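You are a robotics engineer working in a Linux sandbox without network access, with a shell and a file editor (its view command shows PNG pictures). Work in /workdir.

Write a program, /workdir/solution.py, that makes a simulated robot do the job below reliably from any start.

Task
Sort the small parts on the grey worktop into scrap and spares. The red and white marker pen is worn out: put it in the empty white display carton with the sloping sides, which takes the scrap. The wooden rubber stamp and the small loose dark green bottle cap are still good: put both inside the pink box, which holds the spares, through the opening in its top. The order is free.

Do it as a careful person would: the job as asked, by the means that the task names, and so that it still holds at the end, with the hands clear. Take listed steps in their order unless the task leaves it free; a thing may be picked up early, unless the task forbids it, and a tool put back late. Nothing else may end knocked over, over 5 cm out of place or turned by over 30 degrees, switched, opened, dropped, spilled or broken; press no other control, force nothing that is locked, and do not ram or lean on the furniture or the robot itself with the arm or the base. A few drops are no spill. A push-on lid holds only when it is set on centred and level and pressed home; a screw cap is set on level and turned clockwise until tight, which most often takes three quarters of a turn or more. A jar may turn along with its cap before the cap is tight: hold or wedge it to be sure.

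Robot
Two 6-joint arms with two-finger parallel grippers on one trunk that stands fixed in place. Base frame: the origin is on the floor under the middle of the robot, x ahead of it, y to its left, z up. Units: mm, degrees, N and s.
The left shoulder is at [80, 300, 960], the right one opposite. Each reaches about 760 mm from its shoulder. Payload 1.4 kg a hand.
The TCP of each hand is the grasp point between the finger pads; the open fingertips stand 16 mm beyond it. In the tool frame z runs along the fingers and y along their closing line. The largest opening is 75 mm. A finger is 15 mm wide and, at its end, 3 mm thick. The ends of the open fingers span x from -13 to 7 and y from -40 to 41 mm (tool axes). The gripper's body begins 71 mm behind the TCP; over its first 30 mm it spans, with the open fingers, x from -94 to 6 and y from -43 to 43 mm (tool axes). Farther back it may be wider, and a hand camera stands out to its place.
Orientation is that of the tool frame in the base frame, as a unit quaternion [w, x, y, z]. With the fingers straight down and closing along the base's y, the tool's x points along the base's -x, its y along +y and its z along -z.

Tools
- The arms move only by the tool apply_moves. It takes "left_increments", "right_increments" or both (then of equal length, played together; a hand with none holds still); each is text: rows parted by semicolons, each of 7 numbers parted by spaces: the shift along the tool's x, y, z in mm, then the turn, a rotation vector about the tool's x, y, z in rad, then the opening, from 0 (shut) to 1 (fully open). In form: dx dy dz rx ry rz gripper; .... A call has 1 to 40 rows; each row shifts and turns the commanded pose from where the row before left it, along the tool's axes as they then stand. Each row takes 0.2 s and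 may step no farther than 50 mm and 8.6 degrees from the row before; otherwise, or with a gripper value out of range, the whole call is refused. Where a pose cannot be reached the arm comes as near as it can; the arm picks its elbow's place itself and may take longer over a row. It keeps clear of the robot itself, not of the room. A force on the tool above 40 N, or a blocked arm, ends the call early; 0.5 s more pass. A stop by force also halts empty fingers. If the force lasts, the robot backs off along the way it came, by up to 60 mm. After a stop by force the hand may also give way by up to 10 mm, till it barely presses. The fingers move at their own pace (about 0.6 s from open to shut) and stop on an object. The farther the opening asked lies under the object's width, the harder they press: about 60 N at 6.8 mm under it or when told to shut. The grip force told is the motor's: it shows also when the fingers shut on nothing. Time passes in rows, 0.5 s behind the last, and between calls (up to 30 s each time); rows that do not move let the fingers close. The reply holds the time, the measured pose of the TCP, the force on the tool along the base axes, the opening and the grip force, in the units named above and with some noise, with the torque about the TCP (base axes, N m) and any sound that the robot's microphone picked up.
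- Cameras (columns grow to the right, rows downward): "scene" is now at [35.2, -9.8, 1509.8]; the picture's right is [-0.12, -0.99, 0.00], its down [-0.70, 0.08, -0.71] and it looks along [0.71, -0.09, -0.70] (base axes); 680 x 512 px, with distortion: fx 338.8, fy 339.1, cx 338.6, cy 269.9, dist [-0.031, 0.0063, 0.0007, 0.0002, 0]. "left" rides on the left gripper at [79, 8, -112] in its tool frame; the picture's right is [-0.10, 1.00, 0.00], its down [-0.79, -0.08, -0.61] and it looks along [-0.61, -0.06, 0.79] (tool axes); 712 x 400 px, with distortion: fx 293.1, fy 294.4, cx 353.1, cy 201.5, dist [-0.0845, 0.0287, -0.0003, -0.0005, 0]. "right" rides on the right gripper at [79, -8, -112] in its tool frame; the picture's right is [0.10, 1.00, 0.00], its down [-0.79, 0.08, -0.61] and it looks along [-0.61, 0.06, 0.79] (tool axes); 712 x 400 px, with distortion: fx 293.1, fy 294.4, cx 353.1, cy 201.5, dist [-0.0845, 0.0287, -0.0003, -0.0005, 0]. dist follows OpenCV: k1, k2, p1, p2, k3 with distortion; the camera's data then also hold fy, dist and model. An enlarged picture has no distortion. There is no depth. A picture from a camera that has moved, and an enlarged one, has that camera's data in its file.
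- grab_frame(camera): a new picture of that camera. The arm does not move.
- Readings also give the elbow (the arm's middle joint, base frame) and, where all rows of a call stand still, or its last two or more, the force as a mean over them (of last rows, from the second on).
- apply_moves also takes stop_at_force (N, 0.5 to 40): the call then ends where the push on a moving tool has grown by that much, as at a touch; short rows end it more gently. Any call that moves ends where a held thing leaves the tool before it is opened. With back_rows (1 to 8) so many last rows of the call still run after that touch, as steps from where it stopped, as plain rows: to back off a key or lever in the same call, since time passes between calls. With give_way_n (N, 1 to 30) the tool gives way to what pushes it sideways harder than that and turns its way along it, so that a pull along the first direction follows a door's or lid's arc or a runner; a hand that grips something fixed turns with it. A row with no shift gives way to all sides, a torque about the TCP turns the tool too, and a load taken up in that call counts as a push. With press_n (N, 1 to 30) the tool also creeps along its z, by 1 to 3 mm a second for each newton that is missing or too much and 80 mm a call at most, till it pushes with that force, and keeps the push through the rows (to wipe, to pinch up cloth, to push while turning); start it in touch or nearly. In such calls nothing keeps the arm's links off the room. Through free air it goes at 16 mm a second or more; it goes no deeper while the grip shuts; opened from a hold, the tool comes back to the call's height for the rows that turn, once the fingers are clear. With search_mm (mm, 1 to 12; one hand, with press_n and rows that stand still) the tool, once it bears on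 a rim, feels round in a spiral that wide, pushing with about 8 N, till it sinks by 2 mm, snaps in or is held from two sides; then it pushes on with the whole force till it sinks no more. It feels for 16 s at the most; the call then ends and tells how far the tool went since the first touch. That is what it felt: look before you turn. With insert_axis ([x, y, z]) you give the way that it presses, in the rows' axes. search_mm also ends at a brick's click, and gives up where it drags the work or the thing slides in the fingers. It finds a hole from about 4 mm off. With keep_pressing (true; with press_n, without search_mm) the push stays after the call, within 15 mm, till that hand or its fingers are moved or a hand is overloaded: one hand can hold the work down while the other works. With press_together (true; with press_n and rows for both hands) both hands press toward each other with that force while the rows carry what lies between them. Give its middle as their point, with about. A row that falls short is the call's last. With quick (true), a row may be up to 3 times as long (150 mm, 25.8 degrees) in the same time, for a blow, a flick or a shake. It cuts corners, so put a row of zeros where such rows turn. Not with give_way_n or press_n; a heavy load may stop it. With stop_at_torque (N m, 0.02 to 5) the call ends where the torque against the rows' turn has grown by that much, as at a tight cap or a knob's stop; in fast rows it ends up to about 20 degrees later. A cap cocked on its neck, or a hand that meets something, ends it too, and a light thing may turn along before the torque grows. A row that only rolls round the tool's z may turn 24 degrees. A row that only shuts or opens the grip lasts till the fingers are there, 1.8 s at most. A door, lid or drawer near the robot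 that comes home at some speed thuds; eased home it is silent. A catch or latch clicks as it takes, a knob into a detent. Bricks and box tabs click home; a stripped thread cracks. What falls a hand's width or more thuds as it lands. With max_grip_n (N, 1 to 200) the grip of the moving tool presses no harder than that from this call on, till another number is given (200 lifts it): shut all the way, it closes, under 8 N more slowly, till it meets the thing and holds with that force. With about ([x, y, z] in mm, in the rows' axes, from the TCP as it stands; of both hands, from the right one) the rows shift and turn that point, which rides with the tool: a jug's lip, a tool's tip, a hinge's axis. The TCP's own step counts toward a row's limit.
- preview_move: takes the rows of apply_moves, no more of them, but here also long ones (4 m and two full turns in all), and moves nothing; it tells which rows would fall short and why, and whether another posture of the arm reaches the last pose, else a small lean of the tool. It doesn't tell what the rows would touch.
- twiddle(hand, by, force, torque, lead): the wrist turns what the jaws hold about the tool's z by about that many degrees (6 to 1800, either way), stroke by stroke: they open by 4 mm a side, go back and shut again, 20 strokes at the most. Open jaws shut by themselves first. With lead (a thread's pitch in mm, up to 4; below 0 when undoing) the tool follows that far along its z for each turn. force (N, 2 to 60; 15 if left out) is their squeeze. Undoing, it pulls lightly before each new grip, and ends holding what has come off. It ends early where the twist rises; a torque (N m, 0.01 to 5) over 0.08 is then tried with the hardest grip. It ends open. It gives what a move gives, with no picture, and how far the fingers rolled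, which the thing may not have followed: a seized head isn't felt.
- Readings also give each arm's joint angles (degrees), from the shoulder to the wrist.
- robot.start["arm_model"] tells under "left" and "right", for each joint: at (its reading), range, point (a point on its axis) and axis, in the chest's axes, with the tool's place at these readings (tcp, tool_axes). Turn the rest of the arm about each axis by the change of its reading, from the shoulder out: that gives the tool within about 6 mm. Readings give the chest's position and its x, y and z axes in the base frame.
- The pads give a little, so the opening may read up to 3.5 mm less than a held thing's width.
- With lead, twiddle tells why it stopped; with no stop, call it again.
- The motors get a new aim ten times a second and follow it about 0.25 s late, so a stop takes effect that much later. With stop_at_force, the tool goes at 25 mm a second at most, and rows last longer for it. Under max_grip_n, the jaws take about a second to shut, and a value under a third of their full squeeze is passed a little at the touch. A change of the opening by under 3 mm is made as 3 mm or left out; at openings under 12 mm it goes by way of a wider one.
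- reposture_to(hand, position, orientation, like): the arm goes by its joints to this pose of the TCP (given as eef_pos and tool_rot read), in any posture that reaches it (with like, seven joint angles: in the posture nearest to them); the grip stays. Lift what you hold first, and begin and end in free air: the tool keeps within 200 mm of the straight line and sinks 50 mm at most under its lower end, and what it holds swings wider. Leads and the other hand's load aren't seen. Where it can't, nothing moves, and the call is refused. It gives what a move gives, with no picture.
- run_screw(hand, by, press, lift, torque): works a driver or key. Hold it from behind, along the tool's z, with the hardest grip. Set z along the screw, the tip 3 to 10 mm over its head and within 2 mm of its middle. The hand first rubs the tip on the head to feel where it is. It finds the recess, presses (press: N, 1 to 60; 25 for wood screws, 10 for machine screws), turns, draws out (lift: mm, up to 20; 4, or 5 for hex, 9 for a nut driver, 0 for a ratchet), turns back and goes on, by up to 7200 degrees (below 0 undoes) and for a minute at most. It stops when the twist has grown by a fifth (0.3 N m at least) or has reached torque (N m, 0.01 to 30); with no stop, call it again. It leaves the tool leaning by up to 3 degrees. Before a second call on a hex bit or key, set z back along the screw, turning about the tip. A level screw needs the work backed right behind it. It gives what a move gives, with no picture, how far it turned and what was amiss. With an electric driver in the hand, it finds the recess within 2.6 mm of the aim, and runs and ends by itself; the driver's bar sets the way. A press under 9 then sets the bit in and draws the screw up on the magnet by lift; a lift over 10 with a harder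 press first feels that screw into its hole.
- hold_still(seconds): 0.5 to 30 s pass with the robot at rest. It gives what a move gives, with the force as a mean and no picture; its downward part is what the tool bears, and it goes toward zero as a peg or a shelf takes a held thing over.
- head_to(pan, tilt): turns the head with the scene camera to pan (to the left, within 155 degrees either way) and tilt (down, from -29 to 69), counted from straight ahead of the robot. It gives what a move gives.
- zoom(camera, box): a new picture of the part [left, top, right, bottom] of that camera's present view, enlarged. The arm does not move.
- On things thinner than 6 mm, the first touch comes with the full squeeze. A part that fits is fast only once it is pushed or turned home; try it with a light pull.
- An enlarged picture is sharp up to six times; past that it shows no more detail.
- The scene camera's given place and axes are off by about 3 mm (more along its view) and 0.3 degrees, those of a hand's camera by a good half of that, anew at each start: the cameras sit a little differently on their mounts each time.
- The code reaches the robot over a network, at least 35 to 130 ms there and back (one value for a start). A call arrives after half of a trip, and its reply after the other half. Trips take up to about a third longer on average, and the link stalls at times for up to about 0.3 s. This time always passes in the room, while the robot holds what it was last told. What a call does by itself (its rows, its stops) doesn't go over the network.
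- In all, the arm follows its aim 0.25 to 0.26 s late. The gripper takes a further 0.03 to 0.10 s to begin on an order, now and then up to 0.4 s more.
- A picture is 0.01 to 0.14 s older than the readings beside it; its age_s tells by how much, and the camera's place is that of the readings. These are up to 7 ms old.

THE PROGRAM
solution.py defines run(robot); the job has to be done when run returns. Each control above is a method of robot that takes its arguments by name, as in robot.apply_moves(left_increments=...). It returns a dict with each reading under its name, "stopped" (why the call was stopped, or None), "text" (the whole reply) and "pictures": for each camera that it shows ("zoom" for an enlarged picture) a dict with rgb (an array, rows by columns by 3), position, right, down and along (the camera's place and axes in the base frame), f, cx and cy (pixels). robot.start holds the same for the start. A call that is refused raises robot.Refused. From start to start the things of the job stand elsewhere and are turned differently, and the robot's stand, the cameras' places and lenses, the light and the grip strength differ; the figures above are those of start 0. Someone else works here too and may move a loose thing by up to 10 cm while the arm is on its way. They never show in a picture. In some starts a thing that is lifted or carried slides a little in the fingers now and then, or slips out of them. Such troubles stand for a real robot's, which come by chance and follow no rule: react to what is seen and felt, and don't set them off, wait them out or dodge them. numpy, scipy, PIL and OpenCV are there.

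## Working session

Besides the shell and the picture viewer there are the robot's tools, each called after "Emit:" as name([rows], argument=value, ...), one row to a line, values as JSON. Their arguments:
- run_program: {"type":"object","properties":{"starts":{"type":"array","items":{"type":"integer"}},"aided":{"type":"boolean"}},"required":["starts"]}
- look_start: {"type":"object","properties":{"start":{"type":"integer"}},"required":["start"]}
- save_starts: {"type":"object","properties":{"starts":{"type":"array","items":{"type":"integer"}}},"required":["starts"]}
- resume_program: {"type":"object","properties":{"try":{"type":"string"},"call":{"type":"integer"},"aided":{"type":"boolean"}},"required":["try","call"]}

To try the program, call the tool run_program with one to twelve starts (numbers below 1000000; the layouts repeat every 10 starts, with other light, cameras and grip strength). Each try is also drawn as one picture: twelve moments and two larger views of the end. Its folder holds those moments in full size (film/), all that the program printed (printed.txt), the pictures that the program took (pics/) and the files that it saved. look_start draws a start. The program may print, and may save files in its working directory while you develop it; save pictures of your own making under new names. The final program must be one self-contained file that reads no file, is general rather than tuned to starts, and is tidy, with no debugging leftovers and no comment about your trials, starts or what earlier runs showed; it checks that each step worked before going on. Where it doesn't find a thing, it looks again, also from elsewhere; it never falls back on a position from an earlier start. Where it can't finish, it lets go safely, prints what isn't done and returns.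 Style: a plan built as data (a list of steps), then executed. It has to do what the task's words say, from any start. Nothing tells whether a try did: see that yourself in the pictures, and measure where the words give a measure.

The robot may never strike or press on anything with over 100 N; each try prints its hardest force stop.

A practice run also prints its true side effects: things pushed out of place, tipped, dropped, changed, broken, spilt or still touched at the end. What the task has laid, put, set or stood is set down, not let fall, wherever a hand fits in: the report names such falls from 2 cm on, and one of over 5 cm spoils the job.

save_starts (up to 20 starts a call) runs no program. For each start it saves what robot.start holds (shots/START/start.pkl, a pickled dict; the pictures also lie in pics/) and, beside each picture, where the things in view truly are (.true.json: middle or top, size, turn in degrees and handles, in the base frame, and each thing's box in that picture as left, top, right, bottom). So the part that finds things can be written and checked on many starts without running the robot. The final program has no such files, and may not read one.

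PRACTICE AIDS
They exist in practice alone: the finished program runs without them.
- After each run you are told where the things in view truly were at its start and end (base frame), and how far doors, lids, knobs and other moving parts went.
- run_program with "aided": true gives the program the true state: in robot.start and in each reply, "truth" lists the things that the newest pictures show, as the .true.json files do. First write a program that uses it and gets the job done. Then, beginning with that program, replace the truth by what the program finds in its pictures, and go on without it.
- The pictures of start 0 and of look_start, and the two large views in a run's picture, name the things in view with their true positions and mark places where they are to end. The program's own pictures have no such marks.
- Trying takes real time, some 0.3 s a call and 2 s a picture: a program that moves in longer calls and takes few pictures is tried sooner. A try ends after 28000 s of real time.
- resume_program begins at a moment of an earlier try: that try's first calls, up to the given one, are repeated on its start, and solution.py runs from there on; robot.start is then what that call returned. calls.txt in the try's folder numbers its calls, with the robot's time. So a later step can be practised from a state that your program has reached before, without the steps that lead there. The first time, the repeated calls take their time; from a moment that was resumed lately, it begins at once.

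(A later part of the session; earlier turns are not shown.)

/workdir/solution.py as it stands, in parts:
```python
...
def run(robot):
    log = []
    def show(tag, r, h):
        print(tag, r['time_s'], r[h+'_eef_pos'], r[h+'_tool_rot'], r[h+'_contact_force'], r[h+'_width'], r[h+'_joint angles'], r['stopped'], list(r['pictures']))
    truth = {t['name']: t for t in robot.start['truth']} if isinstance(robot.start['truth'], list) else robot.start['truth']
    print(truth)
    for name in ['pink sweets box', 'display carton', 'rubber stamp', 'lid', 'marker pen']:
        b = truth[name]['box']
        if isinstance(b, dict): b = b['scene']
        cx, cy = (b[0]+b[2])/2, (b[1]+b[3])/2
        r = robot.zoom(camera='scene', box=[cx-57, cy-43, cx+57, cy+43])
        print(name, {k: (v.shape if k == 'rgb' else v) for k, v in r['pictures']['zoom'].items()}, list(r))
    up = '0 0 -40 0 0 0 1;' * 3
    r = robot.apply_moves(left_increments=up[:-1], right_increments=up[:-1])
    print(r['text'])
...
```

Emit:
run_program(starts=[0], aided=true)

```text
start 0: the program crashed; ended at 0 s after 0 calls; force stops 0; side effects: none; picture: runs/002_start0/film.png
truly, at the start (base frame, mm): rubber stamp middle [438.0, 158.0, 909.0], turned -127.0 degrees; pink sweets box middle [608.0, 73.0, 897.0], turned 104.0 degrees; marker pen middle [433.0, -86.0, 879.0], turned -148.0 degrees; display carton middle [616.0, -218.0, 917.0], turned -83.0 degrees; lid middle [450.0, -226.0, 884.0], turned -90.0 degrees; sponge middle [445.0, 605.0, 956.0]; spray bottle middle [530.0, 510.0, 1075.0], turned 10.0 degrees; spray bottle trigger middle [494.0, 504.0, 1165.0], turned to -0.0 degrees (shut 0.0, open 20.0); microfibre cloth middle [611.0, -562.0, 873.0], its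 own corners [[434.0, -404.0, 873.0], [455.0, -727.0, 874.0], [777.0, -713.0, 873.0], [757.0, -391.0, 875.0]], 100% lying open; cleaning cupboard drawer middle [587.0, -561.0, 740.0], slid to 0.0 (shut 0.0, open 445.0); top side unit drawer middle [587.0, -10.0, 744.0], slid to 0.0 (shut 0.0, open 445.0)
truly, at the end (base frame, mm): rubber stamp middle [438.0, 158.0, 909.0], turned -127.0 degrees; pink sweets box middle [608.0, 73.0, 897.0], turned 104.0 degrees; marker pen middle [433.0, -86.0, 879.0], turned -148.0 degrees; display carton middle [616.0, -218.0, 917.0], turned -83.0 degrees; lid middle [450.0, -226.0, 884.0], turned -90.0 degrees; sponge middle [445.0, 605.0, 956.0]; spray bottle middle [530.0, 510.0, 1075.0], turned 10.0 degrees; spray bottle trigger middle [494.0, 504.0, 1165.0], turned to -0.0 degrees (shut 0.0, open 20.0); microfibre cloth middle [611.0, -562.0, 873.0], its own corners [[434.0, -404.0, 873.0], [455.0, -727.0, 874.0], [777.0, -713.0, 873.0], [757.0, -391.0, 875.0]], 100% lying open; cleaning cupboard drawer middle [587.0, -561.0, 740.0], slid to 0.0 (shut 0.0, open 445.0); top side unit drawer middle [587.0, -10.0, 744.0], slid to 0.0 (shut 0.0, open 445.0)
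truly, parts that move: spray bottle trigger turns from 0 (shut) to 20 (open) degrees: -0 at the start, -0 to -0 on the way, -0 at the end; cleaning cupboard drawer slides from 0 (shut) to 445 (open) mm: 0 at the start, 0 to 0 on the way, 0 at the end; top side unit drawer slides from 0 (shut) to 445 (open) mm: 0 at the start, 0 to 0 on the way, 0 at the end
re': [438.0, 158.0, 909.0], 'size': [62.0, 32.0, 78.0], 'yaw': -127.0, 'tilt': 0, 'foot_top_z': [870.0, 948.0], 'handles': [[438.0, 158.0, 931.0]]}, 'pink sweets box': {'name': 'pink sweets box', 'centre': [608.0, 73.0, 897.0], 'size': [146.0, 120.0, 55.0], 'yaw': 104.0, 'tilt': 0, 'foot_top_z': [870.0, 925.0]}, 'marker pen': {'name': 'marker pen', 'centre': [433.0, -86.0, 879.0], 'size': [135.0, 20.0, 18.0], 'yaw': -148.0, 'tilt': 0, 'foot_top_z': [870.0, 888.0]}, 'display carton': {'name': 'display carton', 'centre': [616.0, -218.0, 917.0], 'size': [122.0, 182.0, 95.0], 'yaw': -83.0, 'tilt': 0, 'foot_top_z': [870.0, 965.0]}, 'lid': {'name': 'lid', 'centre': [450.0, -226.0, 884.0], 'size': [24.0, 24.0, 28.0], 'yaw': -90.0, 'tilt': 0, 'foot_top_z': [870.0, 898.0]}, 'sponge': {'name': 'sponge', 'centre': [445.0, 605.0, 956.0], 'corners': [[494.0, 627.0, 943.0], [406.0, 642.0, 943.0], [396.0, 583.0, 957.0], [484.0, 568.0, 969.0]], 'top_z': 972.0}, 'spray bottle': {'name': 'spray bottle', 'centre': [530.0, 510.0, 1075.0], 'size': [111.0, 58.0, 270.0], 'yaw': 10.0, 'tilt': 0, 'foot_top_z': [940.0, 1210.0]}, 'spray bottle trigger': {'name': 'spray bottle trigger', 'centre': [494.0, 504.0, 1165.0], 'handles': [[487.0, 502.0, 1160.0]], 'moves': 'turns', 'axis': [0.17, -0.98, 0.0], 'pivot': [498.0, 504.0, 1188.0], 'now': -0.0, 'shut_open': [0.0, 20.0]}, 'microfibre cloth': {'name': 'microfibre cloth', 'centre': [611.0, -562.0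, 873.0], 'corners': [[777.0, -713.0, 873.0], [757.0, -391.0, 875.0], [434.0, -404.0, 873.0], [455.0, -727.0, 874.0]], 'top_z': 876.0, 'own_corners': [[434.0, -404.0, 873.0], [455.0, -727.0, 874.0], [777.0, -713.0, 873.0], [757.0, -391.0, 875.0]], 'lies_open': 1.0}, 'cleaning cupboard drawer': {'name': 'cleaning cupboard drawer', 'centre': [587.0, -561.0, 740.0], 'handles': [[355.0, -561.0, 757.0]], 'moves': 'slides', 'axis': [-1.0, 0.0, 0.0], 'now': 0.0, 'shut_open': [0.0, 445.0]}, 'top side unit drawer': {'name': 'top side unit drawer', 'centre': [587.0, -10.0, 744.0], 'handles': [[355.0, -10.0, 761.0]], 'moves': 'slides', 'axis': [-1.0, 0.0, 0.0], 'now': 0.0, 'shut_open': [0.0, 445.0]}}
Traceback (most recent call last):
  File "solution.py", line 11, in run
    b = truth[name]['box']
        ~~~~~~~~~~~^^^^^^^
KeyError: 'box'
```

```bash
cd /workdir; python3 - <<'EOF'
s=open('solution.py').read()
s=s.replace("""        b = truth[name]['box']
        if isinstance(b, dict): b = b['scene']
        cx, cy = (b[0]+b[2])/2, (b[1]+b[3])/2
""","""        c = robot.start['pictures']['scene']; d = np.array(truth[name]['centre']) - c['position']
        cx = int(c['cx'] + c['f'] * (d @ c['right']) / (d @ c['along'])); cy = int(c['cy'] + c['f'] * (d @ c['down']) / (d @ c['along']))
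""").replace("    print(truth)\n","")
open('solution.py','w').write(s)
EOF
```

```text
(no output)
```

Emit:
run_program(starts=[0], aided=true)

```text
start 0: the program ran to its end; ended at 18 s after 28 calls; force stops 0; side effects: none; picture: runs/003_start0/film.png
truly, at the start (base frame, mm): rubber stamp middle [438.0, 158.0, 909.0], turned -127.0 degrees; pink sweets box middle [608.0, 73.0, 897.0], turned 104.0 degrees; marker pen middle [433.0, -86.0, 879.0], turned -148.0 degrees; display carton middle [616.0, -218.0, 917.0], turned -83.0 degrees; lid middle [450.0, -226.0, 884.0], turned -90.0 degrees; sponge middle [445.0, 605.0, 956.0]; spray bottle middle [530.0, 510.0, 1075.0], turned 10.0 degrees; spray bottle trigger middle [494.0, 504.0, 1165.0], turned to -0.0 degrees (shut 0.0, open 20.0); microfibre cloth middle [611.0, -562.0, 873.0], its own corners [[434.0, -404.0, 873.0], [455.0, -727.0, 874.0], [777.0, -713.0, 873.0], [757.0, -391.0, 875.0]], 100% lying open; cleaning cupboard drawer middle [587.0, -561.0, 740.0], slid to 0.0 (shut 0.0, open 445.0); top side unit drawer middle [587.0, -10.0, 744.0], slid to 0.0 (shut 0.0, open 445.0)
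truly, at the end (base frame, mm): rubber stamp middle [438.0, 158.0, 909.0], turned -127.0 degrees; pink sweets box middle [608.0, 73.0, 897.0], turned 104.0 degrees; marker pen middle [433.0, -86.0, 879.0], turned -148.0 degrees; display carton middle [616.0, -218.0, 917.0], turned -83.0 degrees; lid middle [450.0, -226.0, 884.0], turned -90.0 degrees; spray bottle middle [530.0, 510.0, 1075.0], turned 10.0 degrees; sponge middle [445.0, 605.0, 956.0]; top side unit drawer middle [587.0, -10.0, 744.0], slid to 0.0 (shut 0.0, open 445.0); ink pad middle [800.0, -206.0, 878.0], turned -90.0 degrees
truly, parts that move: spray bottle trigger turns from 0 (shut) to 20 (open) degrees: -0 at the start, -0 to -0 on the way, -0 at the end; cleaning cupboard drawer slides from 0 (shut) to 445 (open) mm: 0 at the start, 0 to 0 on the way, 0 at the end; top side unit drawer slides from 0 (shut) to 445 (open) mm: 0 at the start, 0 to 0 on the way, 0 at the end
 201.6, 'age_s': 0.125, 'rgb': (398, 712, 3)}
right hand would fall short: row 1 (row 1: joint 4 at its end (1 is at the shoulder); short by 295.0 mm and 0.0 degrees; no clear posture reaches the last pose from here)
y3 8.2 [398.9, -179.5, 1005.0] [0.014, 0.002, 1.0, 0.01] [-3.8, -1.5, -2.5] 75.0 [17.2, 28.8, 0.0, 62.4, 86.9, 89.4, 17.4] None []
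y3 8.9 [398.0, -176.1, 1004.6] [0.014, 0.001, 1.0, 0.01] [-4.6, -2.4, -2.8] 75.0 [17.7, 28.9, 0.0, 62.4, 86.9, 89.4, 17.8] None []
y3 9.7 [399.0, -173.6, 1004.6] [0.015, 0.001, 1.0, 0.01] [-4.1, -2.6, -2.6] 75.0 [18.0, 29.2, 0.0, 61.9, 86.9, 89.4, 18.1] None []
y3 10.5 [400.3, -171.3, 1004.5] [0.017, 0.001, 1.0, 0.011] [-1.3, -0.4, -2.0] 75.0 [18.3, 29.5, 0.0, 61.4, 86.9, 89.5, 18.3] None []
z3 11.3 [400.4, -170.4, 1004.2] [0.017, 0.0, 1.0, 0.011] [-0.7, -1.0, 0.1] 75.0 [18.4, 29.5, 0.0, 61.4, 86.8, 89.5, 18.5] None []
z3 12.1 [398.8, -170.7, 1001.6] [0.013, 0.0, 1.0, 0.01] [0.0, -0.6, 0.9] 75.0 [18.4, 29.5, 0.0, 62.1, 86.7, 89.5, 18.5] None []
z3 12.9 [396.8, -171.5, 998.7] [0.008, 0.0, 1.0, 0.008] [2.5, 0.5, 2.4] 75.0 [18.4, 29.5, 0.0, 62.9, 86.5, 89.5, 18.5] None []
z3 13.7 [397.1, -171.4, 995.4] [0.007, 0.0, 1.0, 0.007] [2.0, -0.4, 1.6] 75.0 [18.4, 29.5, 0.0, 63.6, 85.9, 89.5, 18.5] None []
z-3 14.4 [396.7, -171.4, 995.6] [0.006, 0.0, 1.0, 0.007] [0.8, -0.9, -0.2] 75.0 [18.5, 29.5, 0.0, 63.6, 86.0, 89.5, 18.5] None []
z-3 15.2 [395.7, -171.6, 998.6] [0.006, 0.0, 1.0, 0.007] [-3.4, -1.9, -2.3] 75.0 [18.4, 29.5, 0.0, 62.8, 86.8, 89.5, 18.5] None []
z-3 16.0 [397.4, -170.9, 1001.2] [0.01, 0.0, 1.0, 0.009] [-3.6, -2.0, -2.1] 75.0 [18.5, 29.5, 0.0, 62.2, 86.8, 89.5, 18.5] None []
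z-3 16.8 [398.4, -170.9, 1002.7] [0.013, 0.0, 1.0, 0.01] [2.7, 0.8, 1.0] 75.0 [18.4, 29.5, 0.0, 61.9, 86.9, 89.4, 18.5] None []
time_s: 18.0
left_eef_pos: [306.4, 302.3, 1002.2]
left_tool_rot: [-0.004, 0.001, 1.0, 0.004]
left_contact_force: [0.8, 0.0, -1.3]
left_moment: [0.01, -0.06, -0.01]
left_width: 75.0
left_grasp_force: 0.0
left_joint angles: [-0.2, 4.5, 0.0, 95.0, 81.0, 90.4, -0.3]
left_elbow: [101.1, 300.1, 1223.1]
right_eef_pos: [398.4, -170.8, 1002.6]
right_tool_rot: [0.013, 0.0, 1.0, 0.01]
right_contact_force: [-0.3, -1.5, -1.2]
right_moment: [0.04, -0.07, -0.01]
right_width: 75.0
right_grasp_force: 0.1
right_joint angles: [18.5, 29.5, 0.0, 61.9, 86.9, 89.4, 18.5]
right_elbow: [202.1, -253.1, 1189.9]
chest position: [-0.2, 0.1, 960.1]
chest axes: [[1.0, 0.0, 0.0], [0.0, 1.0, 0.0], [0.0, 0.0, 1.0]]
head pan, tilt: [-10.0, 54.9] []
```

```bash
cd /workdir; cut -c1-420 runs/003_start0/printed.txt | sed -n '1,2p;23,31p'; ls runs/003_start0 runs/003_start0/pics; head -8 runs/003_start0/calls.txt | cut -c1-200; cat runs/003_start0/pics/001_zoom.json; python3 -c "
from PIL import Image; import numpy as np, glob
fs=sorted(glob.glob('runs/003_start0/pics/*zoom*.png'))
ims=[np.array(Image.open(f))[...,:3] for f in fs[:4]]
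print([i.shape for i in ims])
a=np.vstack([np.hstack(ims[:2]),np.hstack(ims[2:4])]).astype(float)
Image.fromarray(np.clip(a*1.6,0,255).astype('uint8')).save('pics/v.png')"
```

```text
pink sweets box {'position': array([  35.2,   -9.8, 1509.8]), 'right': array([-0.1198, -0.9928,  0.    ]), 'down': array([-0.6951,  0.0839, -0.714 ]), 'along': array([ 0.7089, -0.0855, -0.7001]), 'f': 2011.2, 'cx': 713.3, 'cy': 148.8, 'age_s': 0.122, 'rgb': (513, 680, 3)} ['stopped', 'text', '5.94 times; it has an f, cx and cy of its own', 'truth', 'pictures']
display carton {'position': array([  35.2,   -9.8, 1509.8]), 'right': array([-0.1198, -0.9928,  0.    ]), 'down': array([-0.6951,  0.0839, -0.714 ]), 'along': array([ 0.7089, -0.0855, -0.7001]), 'f': 2012.8, 'cx': 15.5, 'cy': 255.9, 'age_s': 0.122, 'rgb': (513, 680, 3)} ['stopped', 'text', '5.94 times; it has an f, cx and cy of its own', 'truth', 'pictures']
left joints allow a turn about the tool's z of: [120.0, -120.0]
right joints allow a turn about the tool's z of: [120.0, -120.0]
chest position: [-0.2, 0.1, 960.1]
chest axes: [[1.0, 0.0, 0.0], [0.0, 1.0, 0.0], [0.0, 0.0, 1.0]]
head pan, tilt: [-6.9, 44.4]
up 1.6 [304.9, -300.3, 1000.1] [-0.004, 0.0, 1.0, 0.003] [-3.6, -1.0, -4.6] 75.0 [-0.3, 4.1, 0.0, 95.8, 80.5, 89.7, -0.2] None []
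still 2.4 [304.9, -300.7, 1000.3] [-0.003, 0.001, 1.0, 0.003] [-0.8, 0.3, -2.8] 75.0 [-0.3, 4.1, 0.0, 95.8, 80.5, 89.7, -0.2] None []
still 3.2 [304.9, -300.7, 1000.3] [-0.003, 0.001, 1.0, 0.003] [-0.2, 0.1, -1.8] 75.0 [-0.3, 4.1, 0.0, 95.8, 80.5, 89.7, -0.2] None []
still 4.0 [305.0, -300.7, 1000.4] [-0.003, 0.001, 1.0, 0.003] [-1.7, -0.2, -2.2] 75.0 [-0.3, 4.1, 0.0, 95.8, 80.5, 89.7, -0.2] None []
runs/003_start0:
calls.txt
film
film.png
pics
printed.txt
solution.py

runs/003_start0/pics:
000_left.json
000_left.png
000_right.json
000_right.png
000_scene.json
000_scene.png
001_zoom.json
001_zoom.png
002_zoom.json
002_zoom.png
003_zoom.json
003_zoom.png
004_zoom.json
004_zoom.png
005_zoom.json
005_zoom.png
013_right.json
013_right.png
014_scene.json
014_scene.png
015_zoom.json
015_zoom.png
1 0.1 s zoom
2 0.2 s zoom
3 0.3 s zoom
4 0.4 s zoom
5 0.5 s zoom
6 1.6 s apply_moves
7 2.4 s apply_moves
8 3.2 s apply_moves
{"position": [35.2, -9.8, 1509.8], "right": [-0.1198, -0.9928, 0.0], "down": [-0.6951, 0.0839, -0.714], "along": [0.7089, -0.0855, -0.7001], "f": 2011.2, "cx": 713.3, "cy": 148.8, "age_s": 0.122}[(513, 680, 3), (513, 680, 3), (513, 680, 3), (513, 680, 3)]
```

View /workdir/pics/v.png

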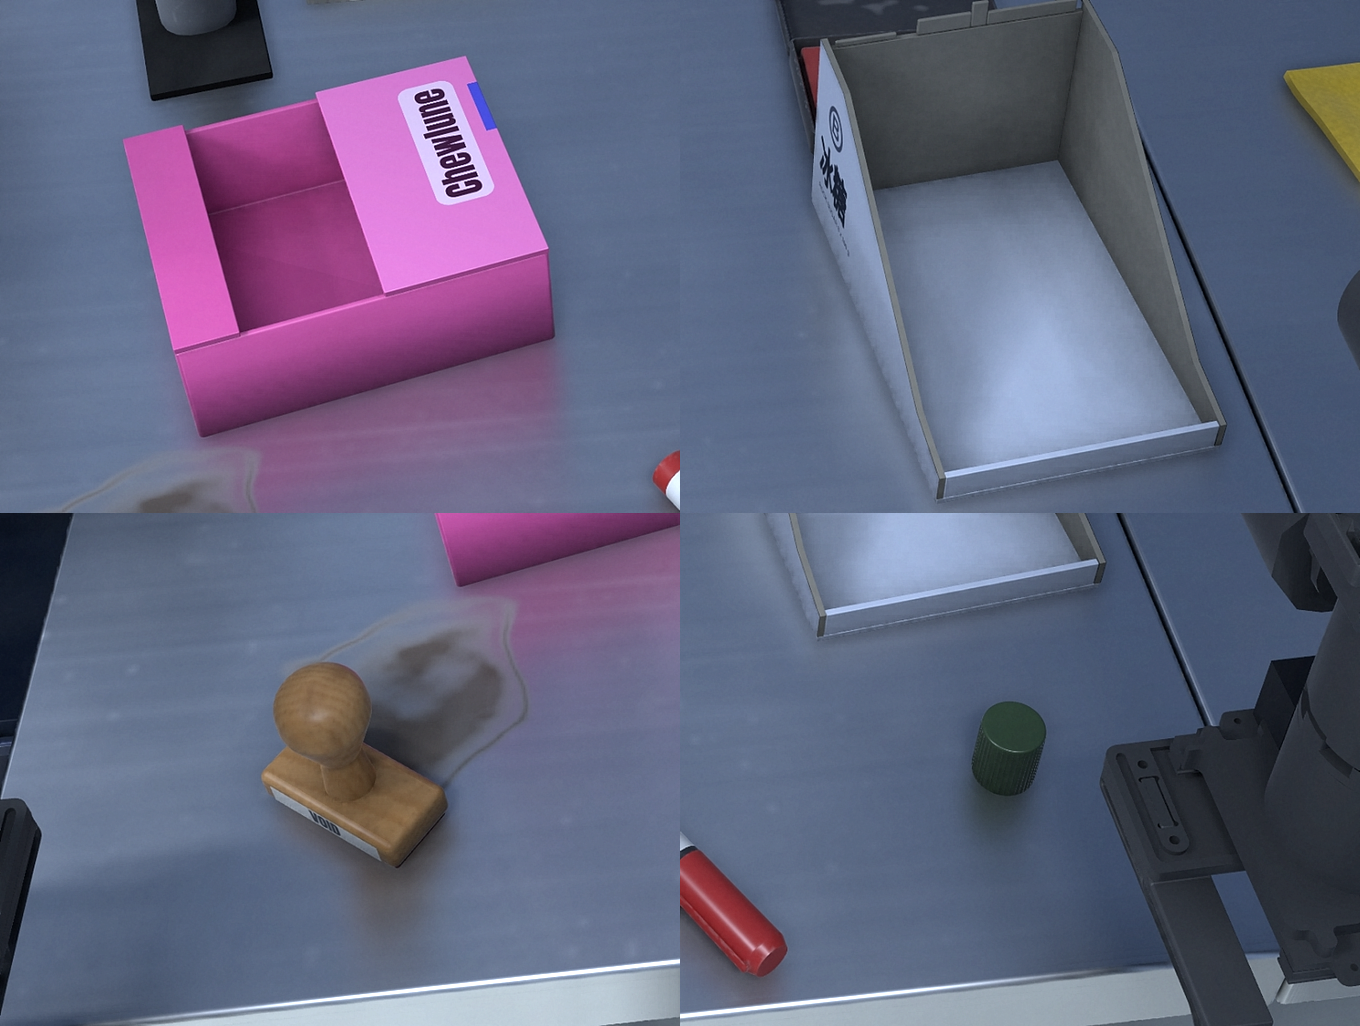

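```bash
cd /workdir; sed -n '32,34p' runs/003_start0/printed.txt | cut -c1-300; sed -n '6,22p' runs/003_start0/printed.txt | cut -c1-200| tail -5; python3 -c "
from PIL import Image; import numpy as np, glob
a=Image.open('runs/003_start0/pics/013_right.png').convert('RGB'); b=Image.open('runs/003_start0/pics/005_zoom.png').convert('RGB')
c=Image.new('RGB',(712+680,513)); c.paste(a,(0,0)); c.paste(b,(712,0))
Image.fromarray(np.clip(np.array(c)*1.6,0,255).astype('uint8')).save('pics/v.png')"
```

```text
mv 5.4 [398.3, -181.7, 1004.8] [0.013, 0.0, 1.0, 0.01] [-5.4, -2.5, -3.0] 75.0 [17.0, 28.6, 0.0, 62.7, 86.9, 89.4, 17.0] None []
hold 7.0 [398.3, -181.7, 1004.8] [0.013, 0.0, 1.0, 0.01] [-5.4, -1.8, -3.3] 75.0 [17.0, 28.6, 0.0, 62.7, 86.9, 89.4, 17.0] None []
{'position': array([ 317.2, -191.1, 1115.1]), 'right': array([-0.0975,  0.995 ,  0.0182]), 'down': array([0.7701, 0.0639, 0.6347]), 'along': array([ 0.6305,  0.0759, -0.7725]), 'f': 563.2, 'cx': 349.5, 'cy': 201.6, 'age_s': 0.125, 'rgb': (398, 712, 3)}
right_moment: [-0.01, -0.08, 0.0]
right_width: 75.0
right_grasp_force: 0.0
right_joint angles: [-0.3, 4.1, 0.0, 95.8, 80.5, 89.7, -0.2]
right_elbow: [99.2, -300.0, 1223.1]
```

View /workdir/pics/v.png

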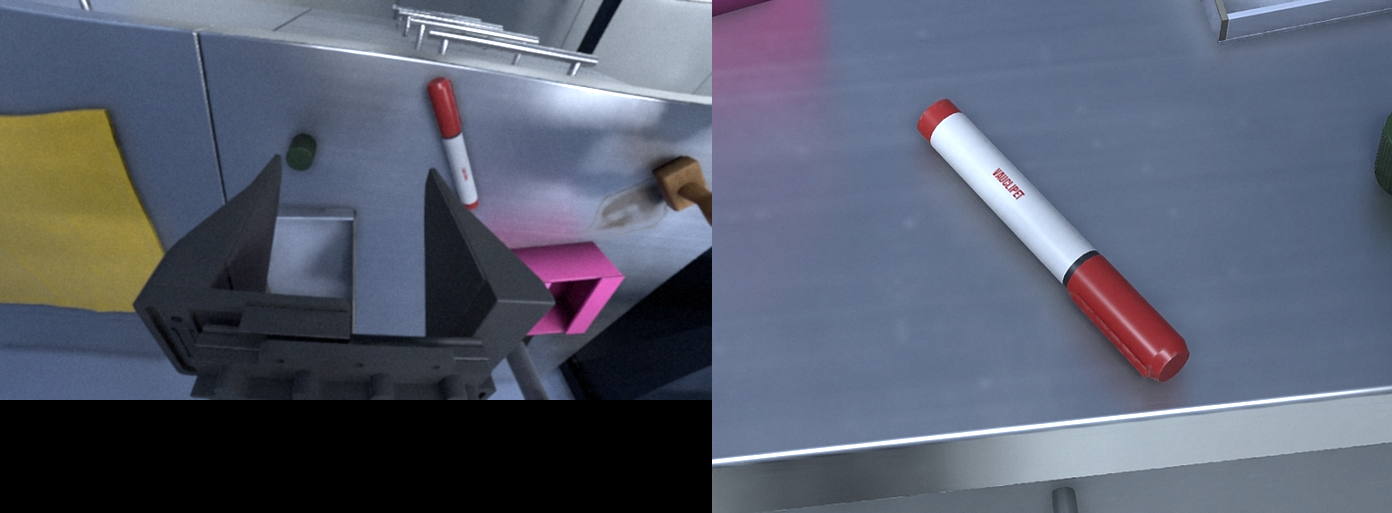

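```bash
cd /workdir; cat > dev/chk.py <<'EOF'
import numpy as np, pickle, json
from scipy.spatial.transform import Rotation as Rot
def fk_model(m,q):
    R=np.eye(3); t=np.zeros(3)
    for a,at,p,ax in zip(q,m['at'],m['point'],m['axis']):
        if not any(ax): continue
        ax=np.array(ax)/np.linalg.norm(ax); r=Rot.from_rotvec(ax*np.radians(a-at)).as_matrix(); p=np.array(p)
        t=t+R@(p-r@p); R=R@r
    return R@np.array(m['tcp'])+t, R@np.array(m['tool_axes']).T
for s in [0,5,7]:
  st=pickle.load(open(f'shots/{s}/start.pkl','rb'))
  for h in ['left','right']:
    m=st['arm_model'][h]; P=np.array(m['point'])
    p,R=fk_model(m,[0,0,0,90,0,90,0]); print(s,h,m['at'],p.round(1),R.round(2).tolist(), np.linalg.norm(P[3]-P[1]).round(1), np.linalg.norm(P[4]-P[3]).round(1), np.linalg.norm(P[5]-P[4]).round(1))
st=pickle.load(open(f'shots/0/start.pkl','rb'))
for h in ['left','right']:
  for q in ([20,0,0,90,0,90,0],[0,0,0,90,0,110,0],[0,0,0,90,0,90,20]):
    p,R=fk_model(st['arm_model'][h],q); print(h,q,p.round(1),R.round(2).tolist())
print(fk_model(st['arm_model']['right'],[18.5, 29.5, 0.0, 61.9, 86.9, 89.4, 18.5])[0])
def bp(f,uv,z):
    c=json.load(open(f)); d=np.array(c['along'])+np.array(c['right'])*(uv[0]-c['cx'])/c['f']+np.array(c['down'])*(uv[1]-c['cy'])/c['f']
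    return np.array(c['position'])+d*(z-c['position'][2])/d[2]
def loc(p,c,yaw): return (Rot.from_euler('z',-yaw,degrees=True).apply(p-np.array([*c,870]))).round(1)
f='runs/003_start0/pics/001_zoom.json'
for n,uv,z in [('tl',(124,140),925),('tr',(466,57),925),('br',(548,249),925),('bl',(174,349),925),('o1',(183,126),925),('o2',(316,93),925),('o3',(385,293),925),('o4',(239,332),925),('f1',(201,437),870),('f2',(554,337),870),('lab1',(397,90),925),('lab2',(496,193),925),('in',(210,214),872)]:
    print(n,loc(bp(f,uv,z),(608,73),104))
f='runs/003_start0/pics/002_zoom.json'
for n,uv,z in [('fl',(258,498),870),('fr',(543,445),870),('bl',(132,198),870),('lipl',(258,479),885),('lipr',(545,426),885),('backl',(141,40),965),('backr',(406,0),965),('inr',(379,161),873)]:
    print(n,loc(bp(f,uv,z),(616,-218),-83))
EOF
python3 dev/chk.py
```

```text
0 left [-0.27, 7.92, 0.0, 118.23, 53.73, 90.39, -0.29] [565.3 300.  280. ] [[0.0, -0.0, 1.0], [0.0, 1.0, 0.0], [-1.0, 0.0, 0.0]] 264.0 252.2 83.9
0 right [-0.22, 7.92, 0.0, 118.3, 53.43, 89.72, -0.17] [ 565.3 -300.   280. ] [[0.0, 0.0, 1.0], [0.0, 1.0, -0.0], [-1.0, -0.0, 0.0]] 264.0 252.2 83.8
5 left [-43.49, 5.14, 0.0, 97.33, 77.28, 90.51, -43.18] [565.3 300.  280.2] [[0.0, 0.0, 1.0], [0.0, 1.0, -0.0], [-1.0, 0.0, 0.0]] 264.0 252.2 83.9
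5 right [-0.3, 26.62, 0.0, 93.18, 59.94, 89.56, -0.24] [ 565.3 -300.   280. ] [[0.0, 0.0, 1.0], [-0.0, 1.0, -0.0], [-1.0, -0.0, 0.0]] 264.0 252.2 83.9
7 left [-39.66, 5.86, 0.0, 97.26, 76.77, 89.76, -39.52] [565.2 300.  280. ] [[-0.0, -0.0, 1.0], [0.0, 1.0, 0.0], [-1.0, 0.0, -0.0]] 264.0 252.2 83.9
7 right [0.02, 26.61, 0.0, 93.16, 59.81, 89.6, -0.22] [ 565.3 -300.   280.1] [[0.0, 0.0, 1.0], [0.0, 1.0, -0.0], [-1.0, 0.0, 0.0]] 263.9 252.3 83.9
left [20, 0, 0, 90, 0, 90, 0] [534.9 127.2 280. ] [[0.0, 0.34, 0.94], [0.0, 0.94, -0.34], [-1.0, 0.0, 0.0]]
left [0, 0, 0, 90, 0, 110, 0] [555.3 356.9 280. ] [[0.0, -0.34, 0.94], [0.0, 0.94, 0.34], [-1.0, 0.0, 0.0]]
left [0, 0, 0, 90, 0, 90, 20] [565.3 285.  282.6] [[0.0, -0.0, 1.0], [-0.34, 0.94, 0.0], [-0.94, -0.34, 0.0]]
right [20, 0, 0, 90, 0, 90, 0] [ 534.8 -127.2  280. ] [[0.0, -0.34, 0.94], [0.0, 0.94, 0.34], [-1.0, -0.0, 0.0]]
right [0, 0, 0, 90, 0, 110, 0] [ 555.3 -356.9  280. ] [[0.0, 0.34, 0.94], [0.0, 0.94, -0.34], [-1.0, 0.0, 0.0]]
right [0, 0, 0, 90, 0, 90, 20] [ 565.3 -285.   282.6] [[0.0, 0.0, 1.0], [0.34, 0.94, -0.0], [-0.94, 0.34, 0.0]]
[ 398.18519376 -170.31010985   42.52925901]
tl [ 73.5 -74.   55. ]
tr [-74.  -73.2  55. ]
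br [-73.1  48.1  55. ]
bl [74.1 46.8 55. ]
o1 [ 49.  -73.7  55. ]
o2 [ -7.8 -73.8  55. ]
o3 [-7.2 47.7 55. ]
o4 [49.5 47.2 55. ]
f1 [73.6 46.2  0. ]
f2 [-72.8  46.8   0. ]
lab1 [-40.6 -63.3  55. ]
lab2 [-62.7  11.   55. ]
in [ 47.2 -72.5   2. ]
fl [-59.3 -76.9   0. ]
fr [ 64.4 -78.7   0. ]
bl [-58.7 106.9   0. ]
lipl [-61.3 -78.9  15. ]
lipr [ 61.4 -80.6  15. ]
backl [-59.2 105.2  95. ]
backr [ 63.2 104.3  95. ]
inr [ 61.3 100.5   3. ]
```

```bash
cd /workdir; cat > dev/kin0.py <<'EOF'
import numpy as np, pickle
from scipy.spatial.transform import Rotation as Rot
R0 = np.array([[0., 0, 1], [0, 1, 0], [-1, 0, 0]])
def rot(ax, deg): return Rot.from_euler(ax, deg, degrees=True).as_matrix()
LO = np.array([-148, -88, 2, -88, -88, -118.]); HI = np.array([148, 118, 175, 88, 88, 118.])
def fk(h, q):
    s = 1 if h == 'right' else -1
    A = rot('z', q[0]); p = np.array([60, -300 * s, 960.]) + A @ [20, 0, 0]
    p = p + A @ rot('y', q[1]) @ [0, 0, 264]; p = p + A @ rot('y', q[1] + q[2] - 90) @ [245, 0, 60]
    B = A @ rot('y', q[1] + q[2] + q[3] - 90); p = p + B @ [73.9, 0, 0]
    R = B @ rot('z', q[4]) @ rot('x', q[5]) @ R0
    return p + R @ [44, 0, 166.4], R
def ik(h, p, R):
    s = 1 if h == 'right' else -1
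    w = p - R @ [44, 0, 166.4] - [60, -300 * s, 960.]
    a = np.degrees(np.arctan2(w[1], w[0])); A = rot('z', a); w = A.T @ w
    e = Rot.from_matrix(A.T @ R @ R0.T).as_euler('YZX', degrees=True)
    w = w - rot('y', e[0]) @ [73.9, 0, 0] - [20, 0, 0]
    d = np.hypot(w[0], w[2]); L = np.hypot(245, 60); c = (d * d - 264**2 - L * L) / (2 * 264 * L)
    if abs(c) > 1: return None
    b = np.arccos(c); q2 = np.degrees(np.arctan2(w[0], w[2]) - np.arctan2(L * np.sin(b), 264 + L * np.cos(b)))
    q3 = np.degrees(b + np.arctan2(60, 245))
    q = np.array([a, q2, q3, e[0] + 90 - q2 - q3, e[1], e[2]])
    return q if (q > LO + 2).all() and (q < HI - 2).all() else None
def qread(h, r):
    s = 1 if h == 'right' else -1; j = r[h + '_joint angles']
    return np.array([s * j[0], j[1], j[3], j[4], -s * (j[5] - 90), s * j[6]])
def pose(h, r):
    w, x, y, z = r[h + '_tool_rot']; return np.array(r[h + '_eef_pos']), Rot.from_quat([x, y, z, w]).as_matrix()
class Mover:
    def __init__(s, robot, h): s.robot, s.h = robot, h; s.p, s.R = pose(h, robot.start); s.g = 1
    def rows(s, poses, **kw):
        out = []
        for p, R in poses:
            out.append(' '.join('%.5f' % v for v in [*(s.R.T @ (p - s.p)), *Rot.from_matrix(s.R.T @ R).as_rotvec(), s.g])); s.p, s.R = p, R
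        for i in range(0, len(out), 40): r = s.robot.apply_moves(**{s.h + '_increments': ';'.join(out[i:i + 40])}, **kw)
        return r
    def line(s, d, n, **kw): return s.rows([(s.p + np.array(d) * (i + 1) / n, s.R) for i in range(n)], **kw)
    def goto(s, p, R):
        a, b = ik(s.h, s.p, s.R), ik(s.h, np.array(p, float), R)
        pa = fk(s.h, a)[0]
        n = int(max(np.abs(b - a).sum() / 7, np.linalg.norm(pa - p) / 25, 1)) + 1
        return s.rows([fk(s.h, a + (b - a) * (i + 1) / n) for i in range(n)])
def frame(z, x):
    z = np.array(z, float); z /= np.linalg.norm(z); x = np.array(x, float); x -= z * (x @ z); x /= np.linalg.norm(x)
    return np.column_stack([x, np.cross(z, x), z])
def zoom_at(robot, c, P, half):
    d = np.array(P) - c['position']; u = c['cx'] + c['f'] * (d @ c['right']) / (d @ c['along']); v = c['cy'] + c['f'] * (d @ c['down']) / (d @ c['along'])
    return robot.zoom(camera='scene', box=[int(u - half), int(v - half * .753), int(u + half), int(v + half * .753)])
EOF
cat > dev/e2.py <<'EOF'
def run(robot):
    m = Mover(robot, 'right'); m.line([0, 0, 140], 4)
    c = robot.start['pictures']['scene']; log = []
    P = np.array([520, 20, 1120.]); mid = P - [60, 80, 0]; v = mid - c['position']; v /= np.linalg.norm(v)
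    z = np.array([.45, .9, 0]); z -= v * (z @ v); z /= np.linalg.norm(z)
    for x, g in [(np.cross(z, v), 1), (v, 1), (v, 0.3), (-np.cross(z, v), 0.3)]:
        R = frame(z, x); q = ik('right', P, R); print(q)
        if q is None: continue
        m.g = g; r = m.goto(P, R); r = robot.hold_still(seconds=0.5); print(r['right_eef_pos'], qread('right', r), r['right_width'])
        zr = zoom_at(robot, c, P + R @ [0, 0, -80], 100)
        log.append((pose('right', r), zr['pictures']['zoom']))
    pickle.dump(log, open('log.pkl', 'wb'))
EOF
cat dev/kin0.py dev/e2.py > solution.py; python3 - <<'EOF'
import sys; sys.path.insert(0,'/workdir/dev')
from kin0 import *
for s in [0,5]:
  st=pickle.load(open(f'shots/{s}/start.pkl','rb'))
  for h in ['left','right']:
    q=qread(h,st); p,R=fk(h,q); P,RR=pose(h,st); print((p-P).round(1),np.abs(R-RR).max().round(3), (ik(h,P,RR)-q).round(1))
c=pickle.load(open(f'shots/0/start.pkl','rb'))['pictures']['scene']
P = np.array([520, 20, 1120.]); mid = P - [60, 80, 0]; v = mid - c['position']; v /= np.linalg.norm(v)
z = np.array([.45, .9, 0]); z -= v * (z @ v); z /= np.linalg.norm(z)
for x in [np.cross(z, v), v, -np.cross(z, v),-v]: print(ik('right',P,frame(z,x)))
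EOF
```

```text
[0.4 0.4 0.2] 0.001 [-0.   0.   0.1  0.  -0.1 -0. ]
[ 0.1  0.1 -0.1] 0.001 [-0.  -0.1  0.1 -0.   0.  -0. ]
[0.1 0.1 0.1] 0.002 [ 0.   0.1 -0.1  0.1 -0.  -0. ]
[ 0.2 -0.1  0.1] 0.001 [-0.  -0.1  0.1 -0.1  0.1 -0. ]
[ 18.60383597  31.57569842  91.71513736 -50.60225071  54.11566427
  57.33244604]
[ 23.50484394  21.4387726  106.90445636 -53.89403705  49.41402733
 -34.90700702]
None
None
```

Emit:
run_program(starts=[0])

```text
start 0: the program ran to its end; ended at 21 s after 11 calls; force stops 0; side effects: none; picture: runs/004_start0/film.png
truly, at the start (base frame, mm): rubber stamp middle [438.0, 158.0, 909.0], turned -127.0 degrees; pink sweets box middle [608.0, 73.0, 897.0], turned 104.0 degrees; marker pen middle [433.0, -86.0, 879.0], turned -148.0 degrees; display carton middle [616.0, -218.0, 917.0], turned -83.0 degrees; lid middle [450.0, -226.0, 884.0], turned -90.0 degrees; sponge middle [445.0, 605.0, 956.0]; spray bottle middle [530.0, 510.0, 1075.0], turned 10.0 degrees; spray bottle trigger middle [494.0, 504.0, 1165.0], turned to -0.0 degrees (shut 0.0, open 20.0); microfibre cloth middle [611.0, -562.0, 873.0], its own corners [[434.0, -404.0, 873.0], [455.0, -727.0, 874.0], [777.0, -713.0, 873.0], [757.0, -391.0, 875.0]], 100% lying open; cleaning cupboard drawer middle [587.0, -561.0, 740.0], slid to 0.0 (shut 0.0, open 445.0); top side unit drawer middle [587.0, -10.0, 744.0], slid to 0.0 (shut 0.0, open 445.0)
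truly, at the end (base frame, mm): rubber stamp middle [438.0, 158.0, 909.0], turned -127.0 degrees; pink sweets box middle [608.0, 73.0, 897.0], turned 104.0 degrees; marker pen middle [433.0, -86.0, 879.0], turned -148.0 degrees; display carton middle [616.0, -218.0, 917.0], turned -83.0 degrees; lid middle [450.0, -226.0, 884.0], turned -90.0 degrees; barcode scanner trigger middle [747.0, 138.0, 995.0], turned to -0.0 degrees (shut 0.0, open 12.0); barcode scanner middle [780.0, 144.0, 966.0], turned -80.0 degrees; sponge middle [445.0, 605.0, 956.0]; spray bottle middle [530.0, 510.0, 1075.0], turned 10.0 degrees; top side unit drawer middle [587.0, -10.0, 744.0], slid to 0.0 (shut 0.0, open 445.0); spray bottle trigger middle [494.0, 504.0, 1165.0], turned to -0.0 degrees (shut 0.0, open 20.0); returns pad middle [865.0, 42.0, 873.0], turned -90.0 degrees; ink pad middle [800.0, -206.0, 878.0], turned -90.0 degrees
truly, parts that move: spray bottle trigger turns from 0 (shut) to 20 (open) degrees: -0 at the start, -0 to -0 on the way, -0 at the end; cleaning cupboard drawer slides from 0 (shut) to 445 (open) mm: 0 at the start, 0 to 0 on the way, 0 at the end; top side unit drawer slides from 0 (shut) to 445 (open) mm: 0 at the start, 0 to 0 on the way, 0 at the end; barcode scanner trigger turns from 0 (shut) to 12 (open) degrees: -0 at the start, -0 to -0 on the way, -0 at the end
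[ 18.60383597  31.57569842  91.71513736 -50.60225071  54.11566427
  57.33244604]
[521.2, 18.4, 1125.7] [ 18.5  31.1  91.4 -50.4  53.8  57.2] 75.0
[ 23.50484394  21.4387726  106.90445636 -53.89403705  49.41402733
 -34.90700702]
[522.9, 20.1, 1116.2] [ 23.3  22.1 106.2 -53.1  49.8 -35. ] 75.0
[ 23.50484394  21.4387726  106.90445636 -53.89403705  49.41402733
 -34.90700702]
[522.6, 19.8, 1116.9] [ 23.3  22.  106.4 -53.3  49.7 -35. ] 23.0
None
```

```bash
cd /workdir; ls runs/004_start0; cat > dev/ov.py <<'EOF'
import sys, cv2; sys.path.insert(0,'/workdir/dev')
from kin0 import *
log=pickle.load(open('runs/004_start0/log.pkl','rb'))
def proj(c,P):
    d=P-c['position']; return np.stack([c['cx']+c['f']*(d@c['right'])/(d@c['along']), c['cy']+c['f']*(d@c['down'])/(d@c['along'])],-1)
out=[]
for k,((p,R),c) in enumerate(log[:2]):
    im=(255*(c['rgb']/255.)**0.55).astype('uint8').copy()
    ax=0 if k==0 else 1
    for a in range(-100,121,20):
        for line,lab in (([[a,-200],[a,20]],a),):
            P=np.zeros((2,3)); P[:,ax]=np.array(line)[:,0]; P[:,2]=np.array(line)[:,1]
            uv=proj(c,P@R.T+p).astype(int); cv2.line(im,tuple(uv[0]),tuple(uv[1]),(255,0,0) if a==0 else (255,255,0),1); cv2.putText(im,str(a),tuple(uv[1]),0,0.35,(255,255,255),1)
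    for a in range(-200,21,20):
        P=np.zeros((2,3)); P[:,ax]=[-100,120]; P[:,2]=a
        uv=proj(c,P@R.T+p).astype(int); cv2.line(im,tuple(uv[0]),tuple(uv[1]),(255,0,0) if a==0 else (0,255,255),1); cv2.putText(im,str(a),tuple(uv[1]),0,0.35,(255,255,255),1)
    base=(255*(c['rgb']/255.)**0.55).astype('uint8')
    out.append(cv2.addWeighted(im,0.4,base,0.6,0))
cv2.imwrite('pics/v.png',np.hstack(out)[...,::-1])
EOF
python3 dev/ov.py
```

```text
calls.txt
film
film.png
log.pkl
pics
printed.txt
solution.py
```

View /workdir/pics/v.png

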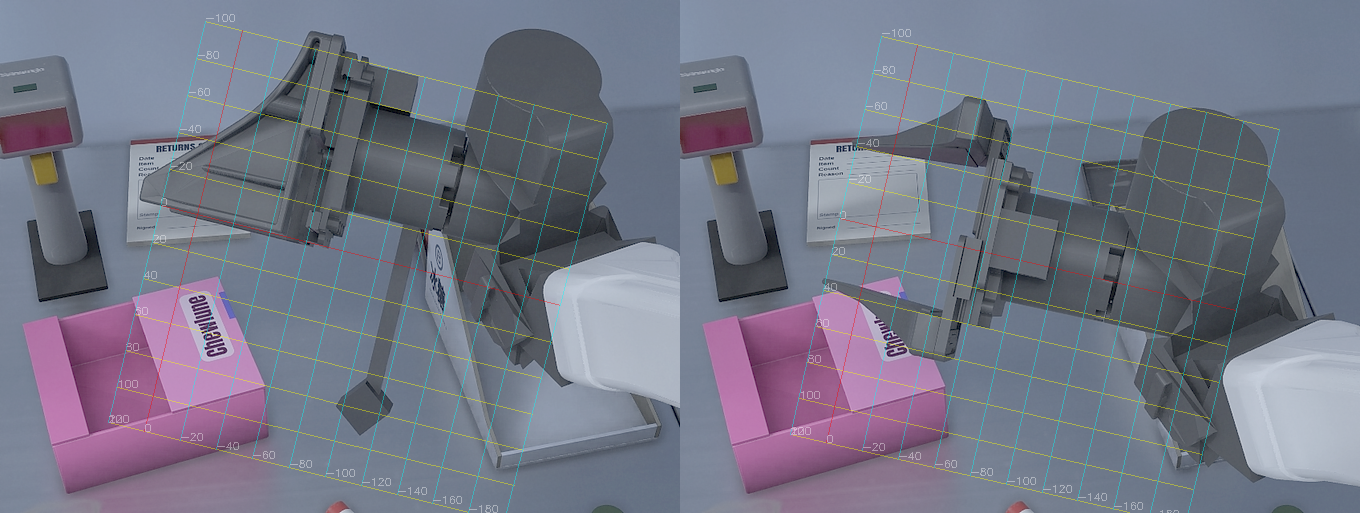

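```bash
cd /workdir; cat > dev/e3.py <<'EOF'
def lean(az, tilt, roll=0):
    return rot('z', az) @ rot('y', -tilt) @ np.diag([-1., 1, -1]) @ rot('z', roll)
def run(robot):
    truth = {t['name']: t for t in robot.start['truth']}
    M = {h: Mover(robot, h) for h in ('left', 'right')}
    park = {h: (np.array([220, 400 * s, 1000.]), lean(32 * s, 0)) for h, s in (('left', 1), ('right', -1))}
    for h, m in M.items():
        m.line([0, 0, 1000 - m.p[2]], 4); m.goto(*park[h])
    robot.head_to(pan=0, tilt=48)
    c = robot.grab_frame(camera='scene')['pictures']['scene']
    log = dict(truth=truth, scene=c, zoom={}, hand=[])
    log['wide'] = zoom_at(robot, c, [600, 0, 880], c['f'] * 0.55)['pictures']['zoom']
    names = ['pink sweets box', 'display carton', 'rubber stamp', 'lid', 'marker pen']
    for n in names:
        log['zoom'][n] = zoom_at(robot, c, truth[n]['centre'], 57)['pictures']['zoom']
    for h, m in M.items():
        s = 1 if h == 'left' else -1
        for n in names:
            P = np.array(truth[n]['centre'])
            if (P[1] > 0) != (h == 'left'): continue
            az = np.degrees(np.arctan2(P[1] - 300 * s, P[0] - 60))
            for tilt in range(20, 70, 5):
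                R = lean(az, tilt); p = np.array([P[0], P[1], 1010.]) - 50 * rot('z', az)[:, 0]
                q = ik(h, p, R)
                if q is not None and q[3] < 80 and q[2] > 35: break
            else: continue
            m.goto(p, R); r = robot.hold_still(seconds=0.5)
            log['hand'].append((h, n, pose(h, r), qread(h, r), robot.grab_frame(camera=h)['pictures'][h], (p, R)))
        m.goto(*park[h])
    pickle.dump(log, open('log.pkl', 'wb'))
EOF
cat dev/kin0.py dev/e3.py > solution.py
```

```text
(no output)
```

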